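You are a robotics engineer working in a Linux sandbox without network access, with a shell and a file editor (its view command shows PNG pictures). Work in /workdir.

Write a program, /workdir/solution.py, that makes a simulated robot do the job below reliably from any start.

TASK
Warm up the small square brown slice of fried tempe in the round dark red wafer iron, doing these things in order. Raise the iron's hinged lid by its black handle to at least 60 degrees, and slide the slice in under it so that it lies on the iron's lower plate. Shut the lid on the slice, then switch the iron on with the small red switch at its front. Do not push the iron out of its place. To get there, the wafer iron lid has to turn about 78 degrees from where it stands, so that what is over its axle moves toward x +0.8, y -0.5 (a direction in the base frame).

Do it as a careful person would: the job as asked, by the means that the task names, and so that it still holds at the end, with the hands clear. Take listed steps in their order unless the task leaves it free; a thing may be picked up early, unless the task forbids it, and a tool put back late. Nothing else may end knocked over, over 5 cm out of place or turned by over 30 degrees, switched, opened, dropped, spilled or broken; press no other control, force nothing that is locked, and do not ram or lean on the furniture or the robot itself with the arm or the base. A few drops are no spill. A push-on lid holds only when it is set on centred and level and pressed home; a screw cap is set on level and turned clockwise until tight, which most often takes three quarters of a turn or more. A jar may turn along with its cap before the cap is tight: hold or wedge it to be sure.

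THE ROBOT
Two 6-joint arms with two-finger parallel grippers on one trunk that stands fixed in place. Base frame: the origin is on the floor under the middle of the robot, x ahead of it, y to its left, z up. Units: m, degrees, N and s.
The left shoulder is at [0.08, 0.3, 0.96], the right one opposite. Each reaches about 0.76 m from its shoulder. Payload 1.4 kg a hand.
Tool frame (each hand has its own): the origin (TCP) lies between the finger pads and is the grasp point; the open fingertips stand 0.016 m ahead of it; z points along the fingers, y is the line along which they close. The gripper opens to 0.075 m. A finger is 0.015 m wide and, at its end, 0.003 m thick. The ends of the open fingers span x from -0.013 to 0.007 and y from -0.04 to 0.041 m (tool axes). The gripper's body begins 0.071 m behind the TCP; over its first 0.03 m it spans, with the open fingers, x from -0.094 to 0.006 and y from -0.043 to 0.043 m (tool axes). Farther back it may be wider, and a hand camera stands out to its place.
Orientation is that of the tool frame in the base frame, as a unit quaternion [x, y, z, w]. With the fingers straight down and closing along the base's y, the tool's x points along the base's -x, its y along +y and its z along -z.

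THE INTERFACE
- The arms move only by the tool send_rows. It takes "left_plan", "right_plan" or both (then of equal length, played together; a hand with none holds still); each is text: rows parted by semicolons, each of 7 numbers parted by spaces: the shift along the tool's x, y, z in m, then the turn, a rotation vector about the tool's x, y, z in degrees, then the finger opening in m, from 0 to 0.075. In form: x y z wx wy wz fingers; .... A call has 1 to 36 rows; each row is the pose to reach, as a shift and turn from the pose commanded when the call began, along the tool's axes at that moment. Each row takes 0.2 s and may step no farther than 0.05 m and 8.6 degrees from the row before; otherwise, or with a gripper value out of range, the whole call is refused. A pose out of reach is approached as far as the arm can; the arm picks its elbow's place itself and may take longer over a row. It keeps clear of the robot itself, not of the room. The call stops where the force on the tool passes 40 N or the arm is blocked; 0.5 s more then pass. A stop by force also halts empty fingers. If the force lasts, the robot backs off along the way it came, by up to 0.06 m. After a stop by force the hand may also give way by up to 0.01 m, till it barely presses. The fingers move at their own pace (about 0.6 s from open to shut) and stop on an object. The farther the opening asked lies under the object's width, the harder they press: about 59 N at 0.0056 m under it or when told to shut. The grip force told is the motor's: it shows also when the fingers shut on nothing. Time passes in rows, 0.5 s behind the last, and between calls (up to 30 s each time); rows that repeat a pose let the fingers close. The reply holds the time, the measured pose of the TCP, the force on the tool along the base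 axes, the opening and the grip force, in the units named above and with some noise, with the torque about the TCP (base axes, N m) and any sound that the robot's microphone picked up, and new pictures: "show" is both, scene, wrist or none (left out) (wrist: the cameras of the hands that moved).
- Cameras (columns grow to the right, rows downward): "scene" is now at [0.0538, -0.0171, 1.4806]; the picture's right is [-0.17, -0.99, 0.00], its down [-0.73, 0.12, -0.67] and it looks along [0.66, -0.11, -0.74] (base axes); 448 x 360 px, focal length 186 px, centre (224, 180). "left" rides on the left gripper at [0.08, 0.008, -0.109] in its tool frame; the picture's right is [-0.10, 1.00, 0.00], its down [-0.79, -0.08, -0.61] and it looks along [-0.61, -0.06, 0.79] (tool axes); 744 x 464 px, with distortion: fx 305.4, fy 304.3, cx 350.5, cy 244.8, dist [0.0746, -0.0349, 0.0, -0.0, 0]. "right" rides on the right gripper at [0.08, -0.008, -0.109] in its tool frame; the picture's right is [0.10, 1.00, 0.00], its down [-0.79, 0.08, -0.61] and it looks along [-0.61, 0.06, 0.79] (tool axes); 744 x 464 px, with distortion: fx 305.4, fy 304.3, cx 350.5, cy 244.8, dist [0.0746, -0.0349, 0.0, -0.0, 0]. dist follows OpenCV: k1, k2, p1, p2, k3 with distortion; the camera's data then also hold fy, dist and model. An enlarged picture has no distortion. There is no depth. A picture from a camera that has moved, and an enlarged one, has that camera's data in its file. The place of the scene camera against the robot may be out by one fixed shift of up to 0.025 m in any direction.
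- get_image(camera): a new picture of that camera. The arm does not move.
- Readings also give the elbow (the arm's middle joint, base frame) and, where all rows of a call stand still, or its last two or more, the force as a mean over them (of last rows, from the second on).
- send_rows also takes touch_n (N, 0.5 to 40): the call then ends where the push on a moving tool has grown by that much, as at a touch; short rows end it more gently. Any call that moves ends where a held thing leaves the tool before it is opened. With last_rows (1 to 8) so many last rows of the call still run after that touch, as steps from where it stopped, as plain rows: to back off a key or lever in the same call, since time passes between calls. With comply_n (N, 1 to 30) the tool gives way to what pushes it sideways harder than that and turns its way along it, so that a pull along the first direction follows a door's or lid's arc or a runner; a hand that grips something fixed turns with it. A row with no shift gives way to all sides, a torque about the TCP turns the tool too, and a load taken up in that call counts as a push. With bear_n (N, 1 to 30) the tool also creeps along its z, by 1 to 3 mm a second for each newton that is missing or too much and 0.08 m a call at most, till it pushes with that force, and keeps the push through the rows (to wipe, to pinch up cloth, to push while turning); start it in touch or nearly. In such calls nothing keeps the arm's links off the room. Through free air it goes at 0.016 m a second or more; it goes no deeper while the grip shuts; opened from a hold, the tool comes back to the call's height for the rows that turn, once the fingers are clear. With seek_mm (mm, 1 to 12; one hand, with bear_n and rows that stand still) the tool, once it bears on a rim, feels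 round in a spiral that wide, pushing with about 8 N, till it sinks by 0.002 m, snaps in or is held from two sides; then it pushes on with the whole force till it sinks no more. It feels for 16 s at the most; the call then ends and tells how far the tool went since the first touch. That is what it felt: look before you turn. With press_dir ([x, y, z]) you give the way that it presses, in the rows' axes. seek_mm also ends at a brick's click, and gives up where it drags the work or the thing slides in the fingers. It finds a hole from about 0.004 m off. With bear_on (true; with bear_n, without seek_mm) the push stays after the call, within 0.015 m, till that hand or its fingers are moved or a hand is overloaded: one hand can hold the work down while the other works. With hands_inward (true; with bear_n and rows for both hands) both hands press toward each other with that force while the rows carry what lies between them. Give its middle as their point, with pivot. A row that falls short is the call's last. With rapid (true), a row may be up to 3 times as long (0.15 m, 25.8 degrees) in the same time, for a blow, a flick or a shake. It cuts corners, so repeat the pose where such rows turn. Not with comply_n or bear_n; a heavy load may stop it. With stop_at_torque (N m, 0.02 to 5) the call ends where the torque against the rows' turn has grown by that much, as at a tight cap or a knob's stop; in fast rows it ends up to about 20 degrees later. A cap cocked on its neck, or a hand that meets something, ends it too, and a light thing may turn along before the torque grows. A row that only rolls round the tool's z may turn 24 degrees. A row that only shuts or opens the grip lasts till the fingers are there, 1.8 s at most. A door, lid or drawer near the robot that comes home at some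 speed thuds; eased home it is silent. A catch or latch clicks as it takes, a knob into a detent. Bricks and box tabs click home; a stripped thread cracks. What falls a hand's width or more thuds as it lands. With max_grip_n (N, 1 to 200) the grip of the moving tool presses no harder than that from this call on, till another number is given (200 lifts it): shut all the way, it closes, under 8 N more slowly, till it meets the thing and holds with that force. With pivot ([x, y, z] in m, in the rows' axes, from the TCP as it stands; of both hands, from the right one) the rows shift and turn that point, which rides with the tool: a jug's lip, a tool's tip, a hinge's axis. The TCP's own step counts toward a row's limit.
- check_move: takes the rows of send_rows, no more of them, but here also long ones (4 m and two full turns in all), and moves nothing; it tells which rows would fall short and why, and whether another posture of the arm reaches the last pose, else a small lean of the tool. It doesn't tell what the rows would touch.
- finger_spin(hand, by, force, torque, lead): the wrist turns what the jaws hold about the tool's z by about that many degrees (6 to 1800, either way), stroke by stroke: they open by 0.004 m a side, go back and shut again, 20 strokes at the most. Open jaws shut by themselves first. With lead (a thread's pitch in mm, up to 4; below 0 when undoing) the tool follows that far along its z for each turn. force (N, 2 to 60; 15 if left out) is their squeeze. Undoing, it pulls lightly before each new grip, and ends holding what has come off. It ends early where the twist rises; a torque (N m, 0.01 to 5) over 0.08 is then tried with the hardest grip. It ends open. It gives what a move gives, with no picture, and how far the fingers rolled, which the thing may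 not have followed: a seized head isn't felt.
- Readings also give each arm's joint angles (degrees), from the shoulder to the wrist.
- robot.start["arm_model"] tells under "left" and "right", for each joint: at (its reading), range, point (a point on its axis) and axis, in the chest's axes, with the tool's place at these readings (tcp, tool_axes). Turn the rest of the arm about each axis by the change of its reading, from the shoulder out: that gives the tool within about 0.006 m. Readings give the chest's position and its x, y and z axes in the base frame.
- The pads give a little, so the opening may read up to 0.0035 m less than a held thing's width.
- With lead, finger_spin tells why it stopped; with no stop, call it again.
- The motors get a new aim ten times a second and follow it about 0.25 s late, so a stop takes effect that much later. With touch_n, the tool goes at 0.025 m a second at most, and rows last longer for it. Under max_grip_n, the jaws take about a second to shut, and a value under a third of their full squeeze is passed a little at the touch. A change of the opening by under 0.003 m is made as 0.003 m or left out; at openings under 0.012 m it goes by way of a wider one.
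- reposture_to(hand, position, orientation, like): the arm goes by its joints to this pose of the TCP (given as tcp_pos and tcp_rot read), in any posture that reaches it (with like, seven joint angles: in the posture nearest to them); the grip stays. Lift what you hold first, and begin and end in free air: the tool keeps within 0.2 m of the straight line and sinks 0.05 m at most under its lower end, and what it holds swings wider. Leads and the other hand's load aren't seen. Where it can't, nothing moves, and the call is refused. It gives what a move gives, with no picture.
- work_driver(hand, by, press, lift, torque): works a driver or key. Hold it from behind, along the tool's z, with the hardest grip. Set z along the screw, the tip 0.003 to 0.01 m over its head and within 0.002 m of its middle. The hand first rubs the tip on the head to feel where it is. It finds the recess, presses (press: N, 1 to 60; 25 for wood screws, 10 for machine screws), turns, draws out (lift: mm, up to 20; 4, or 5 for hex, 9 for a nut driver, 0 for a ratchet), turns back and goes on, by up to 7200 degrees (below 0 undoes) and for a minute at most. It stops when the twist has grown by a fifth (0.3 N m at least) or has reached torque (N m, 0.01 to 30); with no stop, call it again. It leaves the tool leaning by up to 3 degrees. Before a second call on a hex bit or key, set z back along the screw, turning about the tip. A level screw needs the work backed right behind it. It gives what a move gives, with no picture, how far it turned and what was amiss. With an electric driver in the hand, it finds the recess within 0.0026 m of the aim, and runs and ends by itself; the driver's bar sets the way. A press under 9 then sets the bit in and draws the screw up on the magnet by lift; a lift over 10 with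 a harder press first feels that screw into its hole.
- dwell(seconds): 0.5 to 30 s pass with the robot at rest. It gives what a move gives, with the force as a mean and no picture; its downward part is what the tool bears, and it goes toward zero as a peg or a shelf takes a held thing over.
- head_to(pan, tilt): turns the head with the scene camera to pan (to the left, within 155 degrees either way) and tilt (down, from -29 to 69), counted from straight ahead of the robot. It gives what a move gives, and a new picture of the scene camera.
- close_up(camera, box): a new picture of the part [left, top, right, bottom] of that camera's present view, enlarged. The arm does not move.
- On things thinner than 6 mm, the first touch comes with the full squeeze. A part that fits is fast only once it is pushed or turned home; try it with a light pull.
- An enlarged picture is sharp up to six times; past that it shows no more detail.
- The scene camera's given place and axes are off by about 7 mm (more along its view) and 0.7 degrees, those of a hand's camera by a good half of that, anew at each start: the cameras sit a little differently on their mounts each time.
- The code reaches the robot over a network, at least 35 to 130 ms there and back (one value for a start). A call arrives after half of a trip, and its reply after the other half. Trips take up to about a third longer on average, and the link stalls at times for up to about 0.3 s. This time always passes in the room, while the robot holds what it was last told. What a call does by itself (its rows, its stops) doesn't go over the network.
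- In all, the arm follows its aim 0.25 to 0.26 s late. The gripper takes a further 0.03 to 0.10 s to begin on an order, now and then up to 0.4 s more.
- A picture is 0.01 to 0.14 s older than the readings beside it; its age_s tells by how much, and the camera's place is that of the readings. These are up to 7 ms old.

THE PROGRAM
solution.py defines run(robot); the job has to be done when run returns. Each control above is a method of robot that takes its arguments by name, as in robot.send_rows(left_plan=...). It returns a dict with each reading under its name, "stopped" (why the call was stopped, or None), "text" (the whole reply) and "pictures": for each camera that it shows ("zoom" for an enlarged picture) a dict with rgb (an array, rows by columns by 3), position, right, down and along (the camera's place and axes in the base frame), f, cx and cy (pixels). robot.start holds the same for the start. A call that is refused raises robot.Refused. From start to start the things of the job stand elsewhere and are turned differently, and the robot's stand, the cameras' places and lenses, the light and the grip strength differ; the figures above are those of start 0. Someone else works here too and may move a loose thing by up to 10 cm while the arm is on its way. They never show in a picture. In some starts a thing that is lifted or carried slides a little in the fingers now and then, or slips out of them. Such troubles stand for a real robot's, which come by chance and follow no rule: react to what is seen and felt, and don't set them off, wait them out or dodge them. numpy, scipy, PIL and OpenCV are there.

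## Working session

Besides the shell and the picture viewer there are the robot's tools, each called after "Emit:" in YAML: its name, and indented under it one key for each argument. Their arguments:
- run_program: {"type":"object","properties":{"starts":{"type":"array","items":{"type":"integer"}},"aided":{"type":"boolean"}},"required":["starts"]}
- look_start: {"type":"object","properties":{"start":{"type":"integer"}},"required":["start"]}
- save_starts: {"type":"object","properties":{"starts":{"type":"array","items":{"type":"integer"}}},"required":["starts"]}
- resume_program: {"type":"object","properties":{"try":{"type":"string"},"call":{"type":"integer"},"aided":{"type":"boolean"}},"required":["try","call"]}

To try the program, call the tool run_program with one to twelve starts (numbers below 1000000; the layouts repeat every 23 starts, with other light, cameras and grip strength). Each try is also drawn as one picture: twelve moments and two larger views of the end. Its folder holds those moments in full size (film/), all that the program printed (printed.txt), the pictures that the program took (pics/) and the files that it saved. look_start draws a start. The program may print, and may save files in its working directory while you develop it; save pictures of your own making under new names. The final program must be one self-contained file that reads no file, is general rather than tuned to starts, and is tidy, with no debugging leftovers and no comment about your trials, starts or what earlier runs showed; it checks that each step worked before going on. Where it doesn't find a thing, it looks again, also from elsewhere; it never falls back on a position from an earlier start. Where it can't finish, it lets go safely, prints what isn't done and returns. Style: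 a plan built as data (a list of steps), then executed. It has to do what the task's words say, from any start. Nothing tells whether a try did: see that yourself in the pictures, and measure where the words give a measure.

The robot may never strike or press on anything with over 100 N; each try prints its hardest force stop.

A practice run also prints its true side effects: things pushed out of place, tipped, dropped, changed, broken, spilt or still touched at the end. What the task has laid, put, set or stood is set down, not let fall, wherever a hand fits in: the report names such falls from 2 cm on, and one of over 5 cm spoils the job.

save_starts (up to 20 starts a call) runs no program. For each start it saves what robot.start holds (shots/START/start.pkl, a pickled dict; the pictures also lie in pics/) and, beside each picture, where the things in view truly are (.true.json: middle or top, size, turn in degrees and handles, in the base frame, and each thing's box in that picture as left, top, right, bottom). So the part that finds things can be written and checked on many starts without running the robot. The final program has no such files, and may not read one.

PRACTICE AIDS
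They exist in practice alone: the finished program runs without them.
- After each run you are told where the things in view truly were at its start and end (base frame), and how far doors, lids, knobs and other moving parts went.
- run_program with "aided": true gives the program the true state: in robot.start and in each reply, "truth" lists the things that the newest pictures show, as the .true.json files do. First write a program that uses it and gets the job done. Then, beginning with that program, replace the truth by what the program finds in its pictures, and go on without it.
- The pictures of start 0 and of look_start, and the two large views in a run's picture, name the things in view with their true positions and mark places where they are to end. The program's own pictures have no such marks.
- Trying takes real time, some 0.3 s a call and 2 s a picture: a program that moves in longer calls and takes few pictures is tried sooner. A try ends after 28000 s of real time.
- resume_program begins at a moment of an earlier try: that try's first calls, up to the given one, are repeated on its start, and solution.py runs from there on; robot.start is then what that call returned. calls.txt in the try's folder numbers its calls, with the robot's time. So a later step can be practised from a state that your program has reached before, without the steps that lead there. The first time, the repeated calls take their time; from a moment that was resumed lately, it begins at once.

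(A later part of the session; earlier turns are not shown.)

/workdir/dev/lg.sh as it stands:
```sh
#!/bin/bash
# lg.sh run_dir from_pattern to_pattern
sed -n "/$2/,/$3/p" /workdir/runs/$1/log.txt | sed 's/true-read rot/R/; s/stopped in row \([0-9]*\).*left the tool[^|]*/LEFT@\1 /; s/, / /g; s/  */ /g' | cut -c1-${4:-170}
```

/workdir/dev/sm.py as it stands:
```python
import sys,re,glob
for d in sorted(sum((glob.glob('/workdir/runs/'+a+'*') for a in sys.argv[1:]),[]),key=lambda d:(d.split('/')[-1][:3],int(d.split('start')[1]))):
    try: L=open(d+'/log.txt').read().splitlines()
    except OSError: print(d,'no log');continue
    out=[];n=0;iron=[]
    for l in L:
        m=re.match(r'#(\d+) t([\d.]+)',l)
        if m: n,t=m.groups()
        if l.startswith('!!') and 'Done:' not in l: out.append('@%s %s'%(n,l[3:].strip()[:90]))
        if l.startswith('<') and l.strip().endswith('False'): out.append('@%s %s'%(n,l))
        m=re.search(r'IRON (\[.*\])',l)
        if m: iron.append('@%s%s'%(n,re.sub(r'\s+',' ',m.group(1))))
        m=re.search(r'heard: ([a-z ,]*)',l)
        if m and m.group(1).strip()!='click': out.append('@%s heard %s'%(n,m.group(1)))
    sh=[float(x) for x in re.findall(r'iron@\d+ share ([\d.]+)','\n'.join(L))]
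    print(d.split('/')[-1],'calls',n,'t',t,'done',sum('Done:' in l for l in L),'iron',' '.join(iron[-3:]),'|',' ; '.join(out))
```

```bash
cd /workdir/dev; python3 sm.py 016 | cut -c1-260; for s in 116 117 121; do echo == $s; ./lg.sh 016_start$s '< home_in' '< slice_is_on\|not to be seen' | grep -v 'get_image\|iron@' | sed 's/|lid.* sl /sl /; s/ R \[.*//; s/ q \[[^]]*\]//' | cut -c1-130 | head -48; done
```

```text
016_start116 calls 116 t 185.5 done 7 iron @75[ 0 1 0 -1] | @37 sabotage drop 0.225 ; @41 the left hand lost its hold ; @91 sabotage switch
016_start117 calls 201 t 162.9 done 4 iron  | @35 sabotage drop 0.231 ; @37 heard thud   ; @38 heard thud   ; @39 the left hand lost its hold ; @42 the slice is not to be seen ; @64 the slice is not to be seen ; @86 the slice is not to be seen ; @108 the slice
016_start119 calls 141 t 220.8 done 7 iron @19[-1 0 0 0] @112[ 2 -2 0 -1] | @34 sabotage drop 0.048 ; @38 the left hand lost its hold ; @87 sabotage switch ; @118 < iron_is_on False
016_start120 calls 115 t 190.3 done 7 iron  | @36 sabotage drop 0.26 ; @41 the left hand lost its hold ; @63 sabotage switch ; @91 < iron_is_on False
016_start121 calls 205 t 187.9 done 4 iron  | @38 sabotage drop 0.071 ; @42 the left hand lost its hold ; @63 heard thud   ; @65 the left hand lost its hold ; @68 the slice is not to be seen ; @90 the slice is not to be seen ; @112 the slice is not to be seen 
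016_start136 calls 140 t 216.1 done 7 iron  | @37 sabotage drop 0.112 ; @41 the left hand lost its hold ; @90 sabotage switch ; @118 < iron_is_on False
== 116
< home_in 
#34 t50.2 l n3 [0.5219 0.1387 0.8957] F [-0.9 -0.1 0.5] o 0.0283 4.9 sl [0.522 0.144 0.874]
#35 t51.4 l n3 [0.5219 0.1387 0.8957] F [-1.1 -0.6 1.4] o 0.0283 5.3 sl [0.522 0.144 0.874]
#36 t52.9 l n4 [0.5204 0.1396 0.9014] F [0.8 -0.9 -2.4] o 0.0283 5.0 sl [0.52 0.145 0.879]
< pick_slice 
#37 t54.3 l n4 [0.5163 0.1407 0.9718] F [-0.5 0.5 -3.1] o 0.0283 5.0 sl [0.516 0.146 0.95]
!! sabotage drop 0.225
#38 t56.5 l n8 [0.4633 0.0089 0.9828] F [-7.6 4.6 -3.4] o 0.0283 5.3 sl [0.466 0.018 0.959]
#39 t57.8 l n2 [0.463 0.0083 0.9831] F [-2.6 2.7 -1.0] o 0.0503 0.0 sl [0.466 0.018 0.959]
#40 t62.4 l n6 [0.4629 0.0064 0.9838] F [-1.4 1.3 -0.4] o 0.0 2.3 sl [0.466 0.018 0.959]
#41 t63.6 l n3 [0.4629 0.0064 0.9838] F [-2.6 2.3 0.0] o 0.0 2.1 sl [0.466 0.018 0.959]
!! the left hand lost its hold
#42 t65.0 l n3 [0.463 0.0066 0.9839] F [-1.5 2.3 -0.7] o 0.022 0.1 sl [0.466 0.018 0.959]
#43 t66.4 l n4 [0.4246 0.0339 1.0292] F [6.0 -3.4 2.2] o 0.022 0.0 sl [0.466 0.018 0.959]
#44 t69.0 l n10 [0.3629 0.2984 1.0614] F [3.3 -0.5 0.5] o 0.022 0.0 sl [0.466 0.018 0.959]
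 slice@47 [-173.9 101.9 6. ] -> (array([-172.2 103.7 2.4]) 25 0.54) err [-47.1 69.3 -88.6] yaw 36
 slice@47 [127.8 396. 6. ] -> None 
< find_slice 
#48 t73.1 l n8 [0.3767 0.151 0.9946] F [-1.6 1.8 -2.4] o 0.022 0.0 sl [0.466 0.018 0.959]
#50 t75.5 l n4 [0.3538 0.1655 1.0321] F [-0.1 -0.6 -1.7] o 0.022 0.1 sl [0.466 0.018 0.959]
 slice@51 [-172.7 103. 6. ] -> (array([-172.7 103. 5.7]) 25 0.55) err [-47.5 68.7 -85.3] yaw 36
< choose_grasp (np.float64(22.15694404396993) np.float64(46.0) 0.065)
#52 t79.2 l n9 [0.4028 0.0991 0.9471] F [-2.6 2.8 0.3] o 0.0647 0.0 sl [0.466 0.018 0.959]
 slice@53 [-172.7 103. 6. ] -> (array([-172.6 101.2 6.5]) 28 0.63) err [-47.4 66.8 -84.5] yaw 39
#54 t81.0 l n5 [0.4287 0.095 0.9186] F [-3.7 2.0 -0.9] o 0.0647 0.1 sl [0.466 0.018 0.959]
 slice@55 [-172.6 101.2 6.5] -> (array([-173.9 102.1 6.2]) 28 0.52) err [-48.7 67.7 -84.8] yaw 38
#56 t83.0 l n6 [0.4478 0.0937 0.8951] F [-3.9 2.1 0.0] o 0.0647 0.0 sl [0.466 0.018 0.959]
 slice@57 [-173.9 102.1 6.2] -> (array([-175.8 100.8 6.3]) 25 0.44) err [-50.7 66.4 -84.7] yaw 36
< home_in 
#58 t86.6 l n3 [0.4497 0.0924 0.8958] F [-1.9 0.3 0.2] o 0.0283 6.0 sl [0.451 0.099 0.874]
#59 t87.8 l n3 [0.4497 0.0924 0.8958] F [-3.0 0.6 -0.1] o 0.0283 5.3 sl [0.451 0.099 0.874]
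#60 t89.2 l n4 [0.4493 0.093 0.9064] F [0.6 0.1 -2.3] o 0.0283 5.4 sl [0.45 0.1 0.884]
< pick_slice 
#61 t90.7 l n4 [0.4475 0.0947 0.975] F [-2.2 1.5 -3.7] o 0.0283 5.5 sl [0.448 0.101 0.953]
#62 t92.7 l n7 [0.4652 0.0094 0.985] F [-2.3 1.4 -0.5] o 0.0283 5.8 sl [0.469 0.018 0.961]
#64 t95.1 l n7 [0.535 -0.0537 0.9864] F [-6.1 4.1 -2.9] o 0.0283 5.9 sl [0.54 -0.045 0.961]
#66 t96.7 l n3 [0.5571 -0.0701 0.978] F [-7.1 6.4 -3.5] o 0.0283 6.1 sl [0.561 -0.06 0.952]
#67 t98.4 l n5 [0.555 -0.0738 0.9565] F [6.7 -4.1 3.5] o 0.0283 5.9 sl [0.559 -0.063 0.931]
< set_down 
#68 t99.8 l n3 [0.5561 -0.0728 0.9557] F [6.9 -3.4 2.4] o 0.0503 0.0 sl [0.559 -0.063 0.931]
#69 t101.8 l n7 [0.5238 -0.0474 1.0054] F [1.0 -0.9 0.0] o 0.0503 0.0 sl [0.559 -0.063 0.931]
 slice@70 [ 0. 0. 63.] -> (array([-5.2 0.5 60.8]) 169 0.37) err [ 1.3 -0.2 -2.2] yaw -1
< place_slice 
#71 t103.6 l n4 [0.4829 -0.0181 1.0568] F [7.1 -4.3 2.9] o 0.0503 0.0 sl [0.559 -0.063 0.931]
#72 t106.7 l n12 [0.3631 0.301 1.0614] F [2.1 -2.0 1.6] o 0.0503 0.1 sl [0.559 -0.063 0.931]
< load_slice 
< slice_is_on_plate True
< home_in 
== 117
< home_in 
#32 t49.5 l n3 [0.5221 0.1854 0.8876] F [-3.1 0.6 -0.4] o 0.0279 4.2 sl [0.523 0.185 0.875]
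#33 t50.8 l n3 [0.5221 0.1854 0.8876] F [-2.8 0.2 0.0] o 0.0281 4.7 sl [0.523 0.185 0.875]
#34 t52.2 l n4 [0.5214 0.1852 0.8946] F [-0.5 -0.3 -3.7] o 0.0281 4.1 sl [0.522 0.186 0.881]
< pick_slice 
#35 t53.7 l n4 [0.5192 0.1868 0.9635] F [-3.3 1.0 -3.9] o 0.0281 4.2 sl [0.52 0.186 0.95]
!! sabotage drop 0.231
#36 t56.0 l n8 [0.4593 0.044 0.9705] F [-1.5 1.1 -1.9] o 0.0281 3.8 sl [0.46 0.046 0.956]
#37 t57.2 l n2 [0.4593 0.0439 0.9705] F [-2.0 1.5 -0.5] o 0.0499 0.1 heard: thud sl [0.346 0.259 0.095]
#38 t62.0 l n6 [0.4611 0.0414 0.9751] F [-2.0 1.7 -1.1] o 0.0 12.4 heard: thud sl [0.296 0.375 0.006]
#39 t63.2 l n3 [0.4611 0.0414 0.9751] F [-1.7 2.7 -1.3] o 0.0 11.4 sl [0.296 0.375 0.006]
!! the left hand lost its hold
#40 t64.7 l n3 [0.461 0.0413 0.9751] F [-3.2 1.8 -1.0] o 0.0221 0.0 sl [0.296 0.375 0.006]
#41 t66.2 l n4 [0.4263 0.0631 1.025] F [5.4 -3.2 2.0] o 0.0221 0.0 sl [0.296 0.375 0.006]
#42 t68.7 l n9 [0.3661 0.2983 1.0633] F [1.7 -0.7 2.7] o 0.0221 0.0 sl [0.296 0.375 0.006]
 slice@47 [154.8 382.9 6. ] -> None 
 slice@51 [154.9 373.9 6. ] -> None 
 slice@55 [139.1 417.9 6. ] -> None 
 slice@59 [148.5 379.8 6. ] -> None 
 slice@63 [159.9 385.7 6. ] -> None 
!! the slice is not to be seen
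== 121
< home_in 
#36 t56.4 l n3 [0.5091 0.0592 0.8938] F [-2.5 0.9 1.3] o 0.0302 4.9 sl [0.511 0.066 0.874]
#37 t57.7 l n3 [0.5091 0.0592 0.8939] F [-2.6 0.7 1.4] o 0.0302 5.4 sl [0.511 0.066 0.874]
#38 t59.1 l n4 [0.5077 0.0603 0.9035] F [-3.2 2.9 -1.0] o 0.0302 5.0 sl [0.509 0.068 0.883]
< pick_slice 
!! sabotage drop 0.071
#39 t60.4 l n3 [0.5061 0.0626 0.9473] F [-0.5 -1.3 -2.7] o 0.0302 4.4 sl [0.508 0.069 0.926]
#40 t61.7 l n2 [0.5059 0.0622 0.9475] F [-0.3 0.1 -1.4] o 0.0503 0.1 sl [0.508 0.071 0.874]
#41 t66.5 l n6 [0.5057 0.0618 0.9498] F [1.6 -1.6 -0.6] o 0.0 26.5 sl [0.508 0.071 0.874]
#42 t67.7 l n3 [0.5057 0.0618 0.9498] F [1.1 -0.7 -0.7] o 0.0 26.9 sl [0.508 0.071 0.874]
!! the left hand lost its hold
#43 t69.2 l n3 [0.5059 0.0614 0.9501] F [2.5 -3.8 0.0] o 0.022 0.1 sl [0.508 0.071 0.874]
#44 t70.6 l n4 [0.4593 0.042 0.9969] F [-0.1 0.3 -2.2] o 0.022 0.2 sl [0.508 0.071 0.874]
#45 t73.5 l n11 [0.3647 0.3019 1.0597] F [1.9 0.0 0.7] o 0.022 0.1 sl [0.508 0.071 0.874]
 slice@48 [-116.9 161. 6. ] -> (array([-117.4 160.7 5.5]) 144 0.54) err [-1.3 -0.1 -0.5] yaw -0
< find_slice 
#49 t77.6 l n8 [0.4358 0.1259 0.995] F [-3.6 1.1 -0.5] o 0.022 0.2 sl [0.508 0.071 0.874]
 slice@50 [-117.6 158.2 6. ] -> (array([-108.9 155.9 -0.2]) 142 0.53) err [ 7.3 -4.9 -6.2] yaw -3
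< choose_grasp (np.float64(50.37835727444532) np.float64(46.0) 0.065)
#51 t81.9 l n11 [0.4593 0.0518 0.9484] F [-3.4 4.7 -1.0] o 0.0646 0.1 sl [0.508 0.071 0.874]
 slice@52 [-117.6 158.2 6. ] -> (array([-111.9 158.7 6.8]) 144 0.44) err [ 4.2 -2.1 0.8] yaw -0
#53 t83.8 l n5 [0.4885 0.0596 0.9178] F [-3.6 2.6 -0.7] o 0.0646 0.1 sl [0.508 0.071 0.874]
 slice@54 [-111.9 158.7 6.8] -> (array([-113.2 158.6 6. ]) 145 0.4) err [ 3. -2.2 -0. ] yaw 1
#55 t85.9 l n6 [0.5061 0.0627 0.901] F [-1.3 0.1 1.4] o 0.0646 0.0 sl [0.508 0.071 0.874]
 slice@56 [-113.2 158.6 6. ] -> (array([-112.2 158.7 4.7]) 144 0.3) err [ 3.9 -2.1 -1.3] yaw 0
#57 t87.3 l n3 [0.5066 0.0617 0.8938] F [0.1 -0.8 1.7] o 0.0646 0.1 sl [0.508 0.071 0.874]
 slice@58 [-112.2 158.7 4.7] -> (array([-113.5 157. 5.4]) 59 0.46) err [ 2.6 -3.8 -0.6] yaw -85
< home_in 
#59 t90.6 l n3 [0.5075 0.0608 0.8935] F [-2.1 2.0 1.0] o 0.0327 2.4 sl [0.508 0.068 0.874]
#60 t91.8 l n3 [0.5075 0.0608 0.8935] F [-1.7 2.1 1.2] o 0.0325 2.5 sl [0.508 0.068 0.874]
#61 t93.3 l n4 [0.5038 0.0649 0.8992] F [-2.0 2.3 -2.3] o 0.0325 2.5 sl [0.504 0.071 0.879]
< pick_slice 
#62 t94.8 l n4 [0.5009 0.0671 0.9728] F [-3.8 3.8 -4.8] o 0.0325 2.0 sl [0.501 0.073 0.953]
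#63 t98.4 l n12 [0.4425 -0.0365 0.973] F [1.4 -0.8 0.5] o 0.011 0.0 LEFT@12 sl [0.317 -0.027 0.075]
#64 t99.6 l n3 [0.4426 -0.0364 0.973] F [1.2 -0.1 0.9] o 0.0 9.9 sl [0.402 -0.022 0.006]
#65 t100.9 l n3 [0.4426 -0.0364 0.973] F [1.1 1.1 0.9] o 0.0 10.1 sl [0.402 -0.022 0.006]
!! the left hand lost its hold
#66 t102.3 l n3 [0.4425 -0.0365 0.973] F [1.9 -1.4 1.4] o 0.022 0.1 sl [0.402 -0.022 0.006]
#67 t103.8 l n4 [0.4059 -0.0066 1.0227] F [3.5 -1.8 1.0] o 0.022 0.0 sl [0.402 -0.022 0.006]
#68 t106.6 l n11 [0.3617 0.299 1.0584] F [1.2 -2.0 -0.5] o 0.022 0.1 sl [0.402 -0.022 0.006]
 slice@73 [151.9 367.7 6. ] -> None 
 slice@77 [159.9 362. 6. ] -> None 
 slice@79 [142.8 378.2 6. ] -> None 
 slice@81 [127.9 389.7 6. ] -> None 
 slice@83 [137.5 363.6 6. ] -> None 
 slice@85 [146.3 336.1 6. ] -> None 
 slice@85 [122.5 380.6 6. ] -> None 
 slice@89 [157.4 372.2 6. ] -> None 
```

```bash
cd /workdir/dev; ls; cat mk.sh sab.sh; wc -l p*.py; cat p1_geom.py
```

```text
base.py
cal.py
cal2.py
dbg.py
e1.py
e2.py
err.py
err2.py
items.pkl
items2.pkl
kin.py
lg.sh
logs.py
mk.sh
mont.py
p1_geom.py
p2_vision.py
p3_arm.py
p4_job.py
sab.py
sab.sh
sm.py
sol.py
sol_v012.py
st.py
t.py
t2.py
t3.py
t4.py
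t5.py
tips.py
tips2.py
v.py
vis0.py
#!/bin/bash
cd /workdir/dev
cat p1_geom.py p2_vision.py p3_arm.py p4_job.py > sol.py
if [ "$1" = final ]; then cp sol.py ../solution.py; else cat sol.py dbg.py > ../solution.py; fi
python3 -c "import ast;ast.parse(open('/workdir/solution.py').read())"
#!/bin/bash
cd /workdir/dev; ./mk.sh; sed "s/= MODES/= '$1'/; s/(\*DROP)/(${2:-0.03,0.36})/" sab.py >> ../solution.py
  210 p1_geom.py
  323 p2_vision.py
  201 p3_arm.py
  391 p4_job.py
 1125 total
"""Warm a slice of tempe in a wafer iron.

The right hand takes the lid's handle from the side and swings it; the left hand
carries the slice and presses the switch.  The arms' readings are some degrees off,
so before each contact the hand's own camera fits a model of the iron (or of the
slice) to its picture, and the hand is steered in the frame that it saw.

Iron frame: origin on the counter under the plate's middle, x from the handle to
the hinge, y along the hinge to the left, z up.  Poses are 4 x 4 matrices; lengths
are in metres and angles in degrees.
"""
from collections import namedtuple

import cv2
import numpy as np
from numpy.linalg import inv, norm
from scipy.ndimage import map_coordinates
from scipy.optimize import least_squares
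from scipy.spatial import ConvexHull, QhullError
from scipy.spatial.transform import Rotation


class Failed(Exception):
    """A step could not be done as it was tried."""


# ------------------------------------------------------------------ geometry

def pose(rotation=np.eye(3), position=(0, 0, 0)):
    matrix = np.eye(4)
    matrix[:3, :3], matrix[:3, 3] = rotation, position
    return matrix


def shift(x=0.0, y=0.0, z=0.0):
    return pose(position=(x, y, z))


def turn(axis, degrees):
    return pose(Rotation.from_euler(axis, degrees, degrees=True).as_matrix())


def twist(x, about):
    """A shift x[:3] and a turn x[3:6] (radians) about a point."""
    rotation = Rotation.from_rotvec(x[3:6]).as_matrix()
    return pose(rotation, x[:3] + about - rotation @ about)


def apply(matrix, points):
    return np.asarray(points) @ matrix[:3, :3].T + matrix[:3, 3]


def unit(vectors):
    return vectors / (norm(vectors, axis=-1, keepdims=True) + 1e-12)


def bearing(vector):
    return np.degrees(np.arctan2(vector[1], vector[0]))


def wrap(angle, period=360.0):
    return (angle + period / 2) % period - period / 2


def tool_pose(position, heading, pitch, roll=0.0, point=(0, 0, 0)):
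    """The tool with its `point` at `position` and its fingers `pitch` under level."""
    facing = turn("z", heading) @ turn("y", 90 + pitch) @ turn("z", roll)
    return shift(*position) @ facing @ shift(*-np.asarray(point))


def distance(first, second):
    return norm((first - second)[:3, 3])


def route(poses, step, degrees=7.0):
    """The poses after the first, with more put in between so that no step is longer than told."""
    path = []
    for start, end in zip(poses, poses[1:]):
        rotation = Rotation.from_matrix(start[:3, :3].T @ end[:3, :3]).as_rotvec()
        way = end[:3, 3] - start[:3, 3]
        count = max(1, int(np.ceil(max(norm(way) / step, np.degrees(norm(rotation)) / degrees))))
        path += [pose(start[:3, :3] @ Rotation.from_rotvec(rotation * t).as_matrix(), start[:3, 3] + way * t)
                 for t in np.arange(1, count + 1) / count]
    return path


# -------------------------------------------------------------------- shapes

RED, DARK, UNKNOWN = 1, 0, -1
COMPASS = np.array([(np.cos(a), np.sin(a)) for a in np.linspace(0, 2 * np.pi, 48, endpoint=False)])
Part = namedtuple("Part", "corners faces colour spacing")


def part(corners, colour, spacing=0.004):
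    """A convex solid; `spacing` is the distance between samples of its outline."""
    faces = ConvexHull(corners).equations
    faces = faces[np.unique(faces.round(4), axis=0, return_index=True)[1]]
    return Part(np.asarray(corners), faces, colour, spacing)


def moved(solid, matrix):
    return solid._replace(corners=apply(matrix, solid.corners), faces=solid.faces @ inv(matrix))


def drum(*rings):
    """Corners of a round body through the given (radius, height) rings."""
    return np.vstack([np.c_[radius * COMPASS, np.full(len(COMPASS), z)] for radius, z in rings])


def block(low, high, rounding=0.0):
    """Corners of a box with rounded edges."""
    low, high = np.array(low), np.array(high)
    signs = np.array([(i, j, k) for i in (-1, 1) for j in (-1, 1) for k in (-1, 1)])
    bulge = unit(np.argwhere(np.ones((2, 2, 2)))[1:].astype(float))
    core = (low + high) / 2 + signs * ((high - low) / 2 - rounding)
    return np.unique((core[:, None] + rounding * signs[:, None] * bulge).reshape(-1, 3), axis=0)


IRON_RADIUS = 0.104
PLATE_HEIGHT, PLATE_RADIUS, LID_TOP = 0.057, 0.074, 0.0964
HINGE = np.array([0.112, 0.0, 0.074])
HANDLE_GRIP = np.array([-0.139, -0.010, 0.087])
SWITCH_AXLE = np.array([-0.1295, 0.020, 0.030])
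SWITCH_TOUCH = np.array([-0.135, 0.020, 0.0355])
SWITCH_TILT = 12.0

BASE = [part(drum((0.100, 0.0057), (IRON_RADIUS, 0.046), (0.1015, 0.050)), RED),
        part(drum((0.078, 0.050), (0.078, 0.0675)), DARK),
        part(block((-0.126, -0.050, 0.010), (-0.090, 0.050, 0.048), 0.005), DARK, 0.002),
        part(block((0.092, -0.040, 0.020), (0.130, 0.040, 0.070)), UNKNOWN)]
LID = [part(drum((0.1017, 0.074), (0.085, LID_TOP)), RED),
       part(drum((0.0813, 0.0668), (0.0813, 0.074)), DARK),
       part(block((-0.156, -0.030, 0.080), (-0.095, 0.030, 0.0936), 0.004), DARK, 0.002),
       part(block((-0.110, -0.034, 0.073), (-0.090, 0.034, 0.084)), UNKNOWN),
       part(block((0.098, -0.032, 0.066), (0.124, 0.032, 0.100)), UNKNOWN)]
ROCKER = part(block((-0.006, -0.0078, -0.0113), (0.002, 0.0078, 0.0113), 0.0015), RED, 0.0013)

SLICE_SIZE = np.array([0.037, 0.034, 0.012])
HALF_THICKNESS = SLICE_SIZE[2] / 2
SLICE = block(-SLICE_SIZE / 2, SLICE_SIZE / 2, 0.004)

# Tool frame: a fingertip's outline as the hand's camera sees it (y from the pad).
FINGERTIP = np.array([(-0.0245, 0, -0.006), (-0.0059, 0, 0.016), (0.0051, 0, 0.016),
                      (0.0051, 0.0028, 0.016), (0.006, 0.0077, -0.015)])
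TIP_CORNER, TIP_MIDDLE = (0.005, 0, 0.016), (0, 0, 0.016)


def lid_pose(angle):
    return shift(*HINGE) @ turn("y", angle) @ shift(*-HINGE)


def rocker(tilt):
    return moved(ROCKER, shift(*SWITCH_AXLE) @ turn("y", tilt))


def iron_parts(lid):
    """The solids of the iron while it is switched off; the lid's come first."""
    return [moved(solid, lid_pose(lid)) for solid in LID] + BASE + [rocker(-SWITCH_TILT)]


def hand_parts(opening):
    """Solids that enclose the fingers and the gripper's body, in the tool frame."""
    profile = ((0.008, 0.019, 0.005), (-0.010, 0.019, 0.005), (0.009, -0.065, 0.018),
               (-0.098, -0.058, 0.014), (-0.098, -0.075, 0.014))
    fingers = [[(x, side * (opening / 2 + y), z) for x, z, thick in profile for y in (-0.002, thick)]
               for side in (-1, 1)]
    body = block((-0.098, -0.048, -0.120), (0.009, 0.048, -0.055))
    return [part(corners, UNKNOWN) for corners in fingers + [body]]


def cast(solids, eye, rays):
    """For each ray, the index of the first solid that it meets (or -1), and how far."""
    nearest, which = np.full(len(rays), np.inf), np.full(len(rays), -1)
    for index, solid in enumerate(solids):
        middle = solid.corners.mean(0)
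        near = np.flatnonzero(norm(np.cross(unit(rays), middle - eye), axis=1)
                              < norm(solid.corners - middle, axis=1).max())
        slope = rays[near] @ solid.faces[:, :3].T
        reach = -(solid.faces @ np.r_[eye, 1]) / np.where(np.abs(slope) < 1e-12, 1e-12, slope)
        enter = np.where(slope < 0, reach, 0).max(1)
        hit = (enter < np.where(slope >= 0, reach, np.inf).min(1)) & (enter < nearest[near])
        nearest[near[hit]], which[near[hit]] = enter[hit], index
    return which, nearest


def outline(solid, eye):
    """Points on a solid's outline as seen from `eye`, and the outward directions there."""
    rays = solid.corners - eye
    ahead = unit(rays.mean(0))
    across = np.linalg.svd(ahead[None])[2][1:]
    ring = solid.corners[ConvexHull(rays @ across.T / np.maximum(rays @ ahead, 1e-3)[:, None]).vertices]
    sides = np.roll(ring, -1, axis=0) - ring
    length = np.r_[0, np.cumsum(norm(sides, axis=1))]
    along = np.arange(solid.spacing / 2, length[-1], solid.spacing)
    side = np.searchsorted(length, along) - 1
    points = ring[side] + unit(sides[side]) * (along - length[side])[:, None]
    outward = unit(np.cross(points - eye, sides[side]))
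    return points, -outward * np.sign(outward @ ahead)[:, None], unit(sides[side])


def clearance(tool, opening, solids):
    """The least distance of the hand and its camera from the solids."""
    lens = block((0.066, -0.022, -0.128), (0.100, 0.022, -0.100))
    clouds = [solid.corners for solid in hand_parts(opening)] + [lens]
    points = np.vstack([(c[:, None] * t + c[None] * (1 - t)).reshape(-1, 3)
                        for c in clouds for t in (0.25, 0.5)])
    points = np.c_[apply(tool, points), np.ones(len(points))]
    return min((points @ solid.faces.T).max(1).min() for solid in solids)
```

```bash
cd /workdir/dev; cat p4_job.py
```

```text
# ----------------------------------------------------------------------- job

LID_OPEN, LID_ENOUGH, LID_SHUT = 77.0, 66.0, 3.0
HANDLE_FORCE, HANDLE_GAPS, HANDLE_OPENING = 7.0, (0.008, 0.034), 0.05
SLICE_FORCE, SLICE_GAPS = 3.5, (0.022, 0.052)
PICK_PITCH = 46.0
CARRY_HEIGHT = 0.09


def on_plate(middle):
    return norm(middle[:2]) < PLATE_RADIUS - norm(SLICE_SIZE[:2]) / 2 and middle[2] > PLATE_HEIGHT


class Job:
    """What is known of the scene, and the steps that change it."""

    def __init__(self, robot):
        self.robot = robot
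        self.left, self.right = Arm(robot, "left"), Arm(robot, "right")
        self.scene = View(robot.start["pictures"]["scene"])
        self.frame = None       # the iron's pose as the head sees it
        self.lid = 0.0
        self.slice = None       # its middle in the iron's frame, where it was last seen
        self.picked_at = None   # the left hand's pose when it took the slice
        self.switched_on = False

    # -- looking with the head

    def head_close_up(self, point, radius):
        reply = self.robot.close_up(camera="scene", box=self.scene.box_round(point, radius))
        return View(reply["pictures"]["zoom"])

    def head_views(self):
        """The head's present view, then views with the head turned elsewhere."""
        pan, tilt = self.robot.start["head pan, tilt"]
        for aside, down in ((0, 0), (25, 0), (-25, 0), (0, -18), (0, 14)):
            reply = self.robot.head_to(pan=pan + aside, tilt=min(tilt + down, 68))
            self.scene = View(reply["pictures"]["scene"])
            yield self.scene

    def note_iron(self, sighting):
        """Keeps the head's sighting, and shifts what the hands know by as much."""
        for arm in (self.left, self.right):
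            arm.iron = sighting.frame if self.frame is None else arm.iron @ inv(self.frame) @ sighting.frame
        self.frame, self.lid = sighting.frame, sighting.lid

    def find_iron(self):
        for view in self.head_views():
            for guess in red_blobs(view):
                close = self.head_close_up(guess, 0.2)
                for lid in sorted({self.lid, 0, 25, 50, 75, 95}, key=lambda angle: abs(angle - self.lid)):
                    sighting = search_iron(close, lid)
                    if sighting.share > 0.72 and sighting.count > 100:
                        return self.note_iron(sighting)
        raise Failed("the wafer iron is not to be seen")

    def watch_iron(self):
        """Measures the iron's place and its lid's angle anew."""
        view = self.head_close_up(apply(self.frame, (0, 0, 0.1)), 0.2)
        sighting = fit_iron(view, self.frame, self.lid, self.frame[:3, 3], (0.01, 0.3, 3, 15), FAR_SEARCH)
        if sighting.share > 0.65:
            self.note_iron(sighting)
        else:
            self.find_iron()

    def find_slice(self):
        for _ in self.head_views():
            for sideways in (0.1, -0.1, 0.3):
                close = self.head_close_up(apply(self.frame, (-0.08, sideways, 0)), 0.2)
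                for lying in find_slices(close, self.frame):
                    self.slice = lying.middle
                    return
        raise Failed("the slice is not to be seen")

    # -- looking with a hand

    def ready_hands(self):
        """Lifts both hands over the counter's height and squares each camera with its fingers."""
        for arm in (self.left, self.right):
            arm.move(shift(z=0.08) @ arm.command, arm.near_body(0.27, 0.11, 0, 65), opening=WIDE, hold=0)
            for heading, pitch in ((0, 25), (-15, 12), (15, 12), (0, 0)):
                view = arm.look(arm.near_body(0.36, 0.16, heading, pitch))
                offset, agreement = camera_offset(view, arm.tool, arm.gap)
                if agreement > 0.6:
                    arm.offset = arm.offset + offset
                    break

    def sight_iron(self, arm, viewpoint):
        """Finds the iron with a hand's camera from `viewpoint` (iron frame) or from near it."""
        for back, aside in ((0, 0), (0.05, 0), (0.05, 12), (0.05, -12)):
            view = arm.look(arm.at(viewpoint @ shift(z=-back) @ turn("x", aside)))
            starts = [slide_iron(view, arm.frame @ turn("z", yaw), self.lid, 90)[1] for yaw in (0, -10, 10)]
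            best = max((fit_iron(view, start, self.lid, arm.tool[:3, 3], (0.025, 6, 6, 1), FAR_SEARCH)
                        for start in starts), key=lambda sighting: sighting.share * min(sighting.count, 150))
            if best.share > 0.65 and best.count > 100:
                arm.note_frame(best.frame, self.frame)
                return view
        raise Failed(f"the {arm.side} hand does not see the iron")

    def track_iron(self, arm, view, lid_doubt=1.0):
        """Refines what a hand knows of the iron; gives the lid's angle, or None if it is lost."""
        best = None
        for reaches in (NEAR_SEARCH, FAR_SEARCH):
            sighting = fit_iron(view, arm.frame, self.lid, arm.tool[:3, 3], (0.006, 1.5, 1.5, lid_doubt), reaches)
            best = sighting if best is None or sighting.share > best.share else best
            if best.share > 0.7:
                break
        if best.share < 0.4 or best.count < 30:
            return None
        arm.note_frame(best.frame, self.frame)
        return best.lid

    def home_in(self, arm, target, see, tolerance, grounded=False):
        """Brings the tool to `target()` (iron frame), correcting by eye along the axes that are off.

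        A `grounded` tool has a surface under it, so it cannot be too low.
        """
        aim = arm.lag @ arm.at(target())
        for _ in range(5):
            see(arm.look(aim, step=0.008))
            error = (target() - arm.place)[:3, 3]
            error[2] = min(error[2], 0) if grounded else error[2]
            off = np.abs(error) / tolerance
            if (off < 1).all():
                return
            aim = shift(*arm.frame[:3, :3] @ (error * (off >= 1))) @ arm.command
        if (off > 2).any():
            raise Failed(f"the {arm.side} hand does not get to its place")

    # -- the lid

    def handle_pose(self, angle, back=0.0):
        """The right hand's hold on the handle with the lid at `angle`, drawn `back` to the side."""
        heading, pitch = np.interp(angle, (0, 70), (78, 90)), np.interp(angle, (0, 35), (13, 0))
        hold = tool_pose(HANDLE_GRIP, heading, pitch, -90) @ shift(-0.15 * back, 0, -back)
        return self.right.at(lid_pose(angle) @ hold)

    def take_handle(self):
        arm = self.right
        if distance(arm.tool, self.handle_pose(self.lid)) > 0.04:
            self.sight_iron(arm, tool_pose((-0.138, -0.12, 0.162), 80, 50))
            arm.move(shift(z=0.045) @ self.handle_pose(self.lid, 0.065), opening=HANDLE_OPENING, hold=0)
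            self.track_iron(arm, arm.look(self.handle_pose(self.lid, 0.055), step=0.02))
            arm.move(self.handle_pose(self.lid), step=0.015)
        arm.grip(HANDLE_FORCE, *HANDLE_GAPS)

    def swing(self, end):
        angles = np.linspace(self.lid, end, int(abs(end - self.lid) / 3) + 2)[1:]
        self.right.move(*(self.handle_pose(angle) for angle in angles))
        self.lid = end

    def raise_lid(self):
        """Swings the lid up; the open fingers stay round the handle, so that it cannot fall."""
        self.take_handle()
        self.swing(LID_OPEN)
        self.right.release(HANDLE_OPENING)

    def lid_is_open(self):
        self.watch_iron()
        return self.lid > LID_ENOUGH

    def shut_lid(self):
        """Swings the lid down and eases it over the last degrees, by eye."""
        arm = self.right
        self.take_handle()
        self.swing(min(self.lid, 8.0))
        for _ in range(3):
            seen = self.track_iron(arm, arm.look(), lid_doubt=6)
            self.lid = self.lid if seen is None else seen
            if self.lid < 0.6:
                break
            drop = min(self.lid + 0.5, 10)
            arm.move(arm.frame @ lid_pose(-drop) @ inv(arm.frame) @ arm.command, step=0.004)
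            self.lid = max(self.lid - drop, 0)
        self.clear_right()

    def lid_is_shut(self):
        self.watch_iron()
        return self.lid < LID_SHUT

    # -- the slice

    def outward(self, point):
        """The heading (iron frame) from the left shoulder to a point of the iron's frame."""
        return bearing(point - apply(inv(self.left.iron), self.left.joints.shoulder))

    def over_slice(self, heading, pitch, height=0.0, back=0.0):
        """The hand with its fingertips `height` over the slice's underside, drawn `back`."""
        corner = self.slice + (0, 0, height - HALF_THICKNESS)
        return tool_pose(corner, heading, pitch, point=TIP_CORNER) @ shift(z=-back)

    def choose_grasp(self, yaw):
        """Heading, pitch and opening to take the slice: square to it, in reach and clear of the iron."""
        solids = [solid for solid in iron_parts(self.lid) if solid.corners[:, 2].max() > self.slice[2] + HALF_THICKNESS]
        headings = self.outward(self.slice) + np.arange(-45, 76, 5)
        options = sorted((abs(wrap(heading - yaw, 90)) + 0.25 * abs(heading - headings.mean())
                          + 1.5 * abs(pitch - PICK_PITCH) + 600 * (0.065 - opening), heading, pitch, opening)
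                         for heading in headings for pitch in PICK_PITCH + np.array([0, -4, 10])
                         for opening in (0.065, 0.05))
        for room, short in ((0.004, 0.001), (-0.002, 0.012)):
            for _, heading, pitch, opening in options:
                way = [self.over_slice(heading, pitch, 0.002), self.over_slice(heading, pitch, 0.015, 0.06)]
                if all(clearance(hand, opening, solids) > room and self.left.shortfall(hand) < short for hand in way):
                    return heading, pitch, opening
        raise Failed("the slice lies where the hand cannot take it")

    def track_slice(self, view):
        lying = fit_slice(view, self.left.frame, self.slice, (0.006, 0.004))
        if lying is None or norm(lying.middle - self.slice) > 0.025:
            raise Failed("the slice is no longer where it was")
        self.slice = lying.middle

    def pick_slice(self):
        arm = self.left
        view = self.sight_iron(arm, self.over_slice(self.outward(self.slice) - 8, 50, 0.01, 0.13))
        seen = [lying for lying in find_slices(view, arm.frame, self.slice[2])
                if norm(lying.middle - self.slice) < 0.15]
        if not seen:
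            raise Failed("the left hand does not see the slice")
        self.slice = seen[0].middle
        heading, pitch, opening = self.choose_grasp(seen[0].yaw)
        for height, back in ((0.015, 0.06), (0.012, 0.02)):
            self.track_slice(arm.look(arm.at(self.over_slice(heading, pitch, height, back)), opening=opening, step=0.02))
        self.home_in(arm, lambda: self.over_slice(heading, pitch, 0.002), self.track_slice,
                     (0.007, 0.007, 0.002), grounded=True)
        arm.grip(SLICE_FORCE, *SLICE_GAPS)
        self.picked_at, self.slice = arm.command, None
        arm.move(shift(z=0.02) @ arm.command, step=0.01)

    def choose_place(self):
        """The hand's pose with its fingertips on the plate, as near the middle as it reaches."""
        arm, heading = self.left, self.outward(np.zeros(3))
        options = sorted((PICK_PITCH - pitch + 500 * short, short, pitch)
                         for short in np.arange(0, 0.0351, 0.005) for pitch in np.arange(PICK_PITCH, 33, -2))
        for _, short, pitch in options:
            hold = tool_pose(apply(turn("z", heading), (-short, 0, PLATE_HEIGHT)), heading, pitch, point=TIP_CORNER)
            if arm.shortfall(shift(z=0.02) @ hold) < 0.001:
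                break
        return hold

    def set_down(self, hold):
        """Lowers the left hand until its fingertips are at the plate or the slice bears on it."""
        arm = self.left
        arm.move(arm.at(shift(z=0.016) @ hold), step=0.015)
        arm.move(arm.lag @ arm.at(hold), step=0.006)
        height = (arm.place - hold)[2, 3]
        for _ in range(4):
            if height < 0.003:
                break
            arm.move(shift(z=-min(height, 0.008)) @ arm.command, step=0.004)
            before, height = height, (arm.place - hold)[2, 3]
            if before - height < 0.001:
                break
        if height > 0.018:
            raise Failed("the slice does not get down to the plate")

    def place_slice(self):
        arm, hold = self.left, self.choose_place()
        rise = max(CARRY_HEIGHT - apply(arm.place, TIP_CORNER)[2], 0)
        arm.move(arm.at(shift(z=rise) @ arm.place), step=0.02, hold=0)
        for short, height in ((0.12, CARRY_HEIGHT), (0.025, CARRY_HEIGHT - 0.005)):
            before = shift(*-short * unit(hold[:2, 2]), height - PLATE_HEIGHT)
            if self.track_iron(arm, arm.look(arm.at(before @ hold), step=0.02)) is None:
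                raise Failed("the left hand has lost sight of the iron")
            hold = self.choose_place()
        self.set_down(shift(z=0.002) @ hold)
        arm.release(min(arm.gap + 0.022, WIDE))
        view = arm.look(arm.at(shift(z=0.012) @ hold @ shift(z=-0.06)), step=0.015)
        self.track_iron(arm, view)
        lying = fit_slice(view, arm.frame, apply(hold, TIP_CORNER) + (0, 0, HALF_THICKNESS), (0.03, 0.004))
        self.slice = lying.middle if lying else None

    def load_slice(self):
        if not self.left.holding:
            self.find_slice()
            if on_plate(self.slice):
                return
            self.pick_slice()
        self.place_slice()
        self.left.withdraw()

    def slice_is_on_plate(self):
        if self.slice is None or not on_plate(self.slice):
            self.find_slice()
        return on_plate(self.slice)

    # -- the switch

    def switch_on(self):
        """Pushes the rocker's raised half with the shut fingertips, a little at a time, until it clicks."""
        arm = self.left

        def before(back, height=0.0):
            return tool_pose(SWITCH_TOUCH + (0, 0, height), -5, 18, 90, TIP_MIDDLE) @ shift(z=-back)

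        def see(view):
            if self.track_iron(arm, view) is None:
                raise Failed("the left hand has lost sight of the iron")
            return switch_is_on(view, arm.frame)

        arm.move(arm.at(before(0.08, 0.06)), opening=0.0, max_grip_n=20, hold=0)
        self.sight_iron(arm, before(0.065, 0.015))
        self.switched_on = see(arm.look(arm.at(before(0.035)), step=0.015))
        if not self.switched_on:
            self.home_in(arm, lambda: before(0.011), see, (0.004, 0.003, 0.0024))
            lag, clicked = arm.lag, False
            for depth in np.arange(-0.002, 0.0181, 0.002):
                arm.move(lag @ arm.at(before(-depth)), step=0.004)
                clicked = "click" in str(arm.reply.get("heard"))
                astray = apply(arm.place, TIP_MIDDLE) - SWITCH_TOUCH
                if clicked or (np.abs(astray) > (0.006, 0.009, 0.007)).any():
                    break
            seen = see(arm.look(arm.command @ shift(z=-0.04 - depth), step=0.015))
            self.switched_on = clicked if seen is None else seen
        arm.withdraw()
        self.right.withdraw()

    def steady_iron(self):
        """Bears on the lid with the right hand, so that a stiff switch cannot push the iron away."""
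        for height, step in ((0.05, 0.035), (-0.022, 0.008)):
            self.right.move(self.right.at(tool_pose((0, -0.02, LID_TOP + height), 55, 50, point=TIP_MIDDLE)), step=step)

    def iron_is_on(self):
        return self.switched_on and self.lid_is_shut()

    # -- letting go

    def clear_right(self):
        self.right.release(HANDLE_OPENING)
        self.right.withdraw()

    def clear_left(self):
        """Takes the left hand out of the way; a slice that it holds stays in it."""
        arm = self.left
        if not arm.holding:
            arm.release(max(arm.opening, min(arm.gap + 0.022, WIDE)))
        arm.withdraw()

    def put_slice_back(self):
        arm = self.left
        if arm.holding:
            arm.withdraw()
            arm.move(shift(z=0.1) @ self.picked_at, hold=0)
            arm.move(self.picked_at, step=0.015)
            arm.release(0.065)


# ---------------------------------------------------------------------- plan

Step = namedtuple("Step", "aim action check recovery tries")

PLAN = [
    Step("find the wafer iron", Job.find_iron, None, [], 1),
    Step("find the slice", Job.find_slice, None, [], 1),
    Step("get the hands ready", Job.ready_hands, None, [], 2),
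    Step("raise the lid", Job.raise_lid, Job.lid_is_open, [Job.clear_right, Job.watch_iron], 4),
    Step("lay the slice on the plate", Job.load_slice, Job.slice_is_on_plate, [Job.clear_left, Job.watch_iron], 8),
    Step("shut the lid", Job.shut_lid, Job.lid_is_shut, [Job.clear_right, Job.watch_iron], 3),
    Step("switch the iron on", Job.switch_on, Job.iron_is_on,
         [Job.clear_left, Job.clear_right, Job.watch_iron, Job.steady_iron], 4),
]
LET_GO = [Job.put_slice_back, Job.clear_left, Job.clear_right]


def attempt(job, action):
    """Runs one action or check, and tells whether it went well."""
    try:
        return action(job) is not False
    except (Failed, job.robot.Refused, QhullError, ValueError) as trouble:
        print(f"  {trouble}")
        return False


def carry_out(job, step):
    for _ in range(step.tries):
        if attempt(job, step.action) and (step.check is None or attempt(job, lambda job: bool(step.check(job)))):
            return True
        for action in step.recovery:
            attempt(job, action)
    return False


def run(robot):
    job = Job(robot)
    for index, step in enumerate(PLAN):
        if not carry_out(job, step):
            for action in LET_GO:
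                attempt(job, action)
            print("Not done: " + "; ".join(rest.aim for rest in PLAN[index:]) + ".")
            return
        print(f"Done: {step.aim}.")
```

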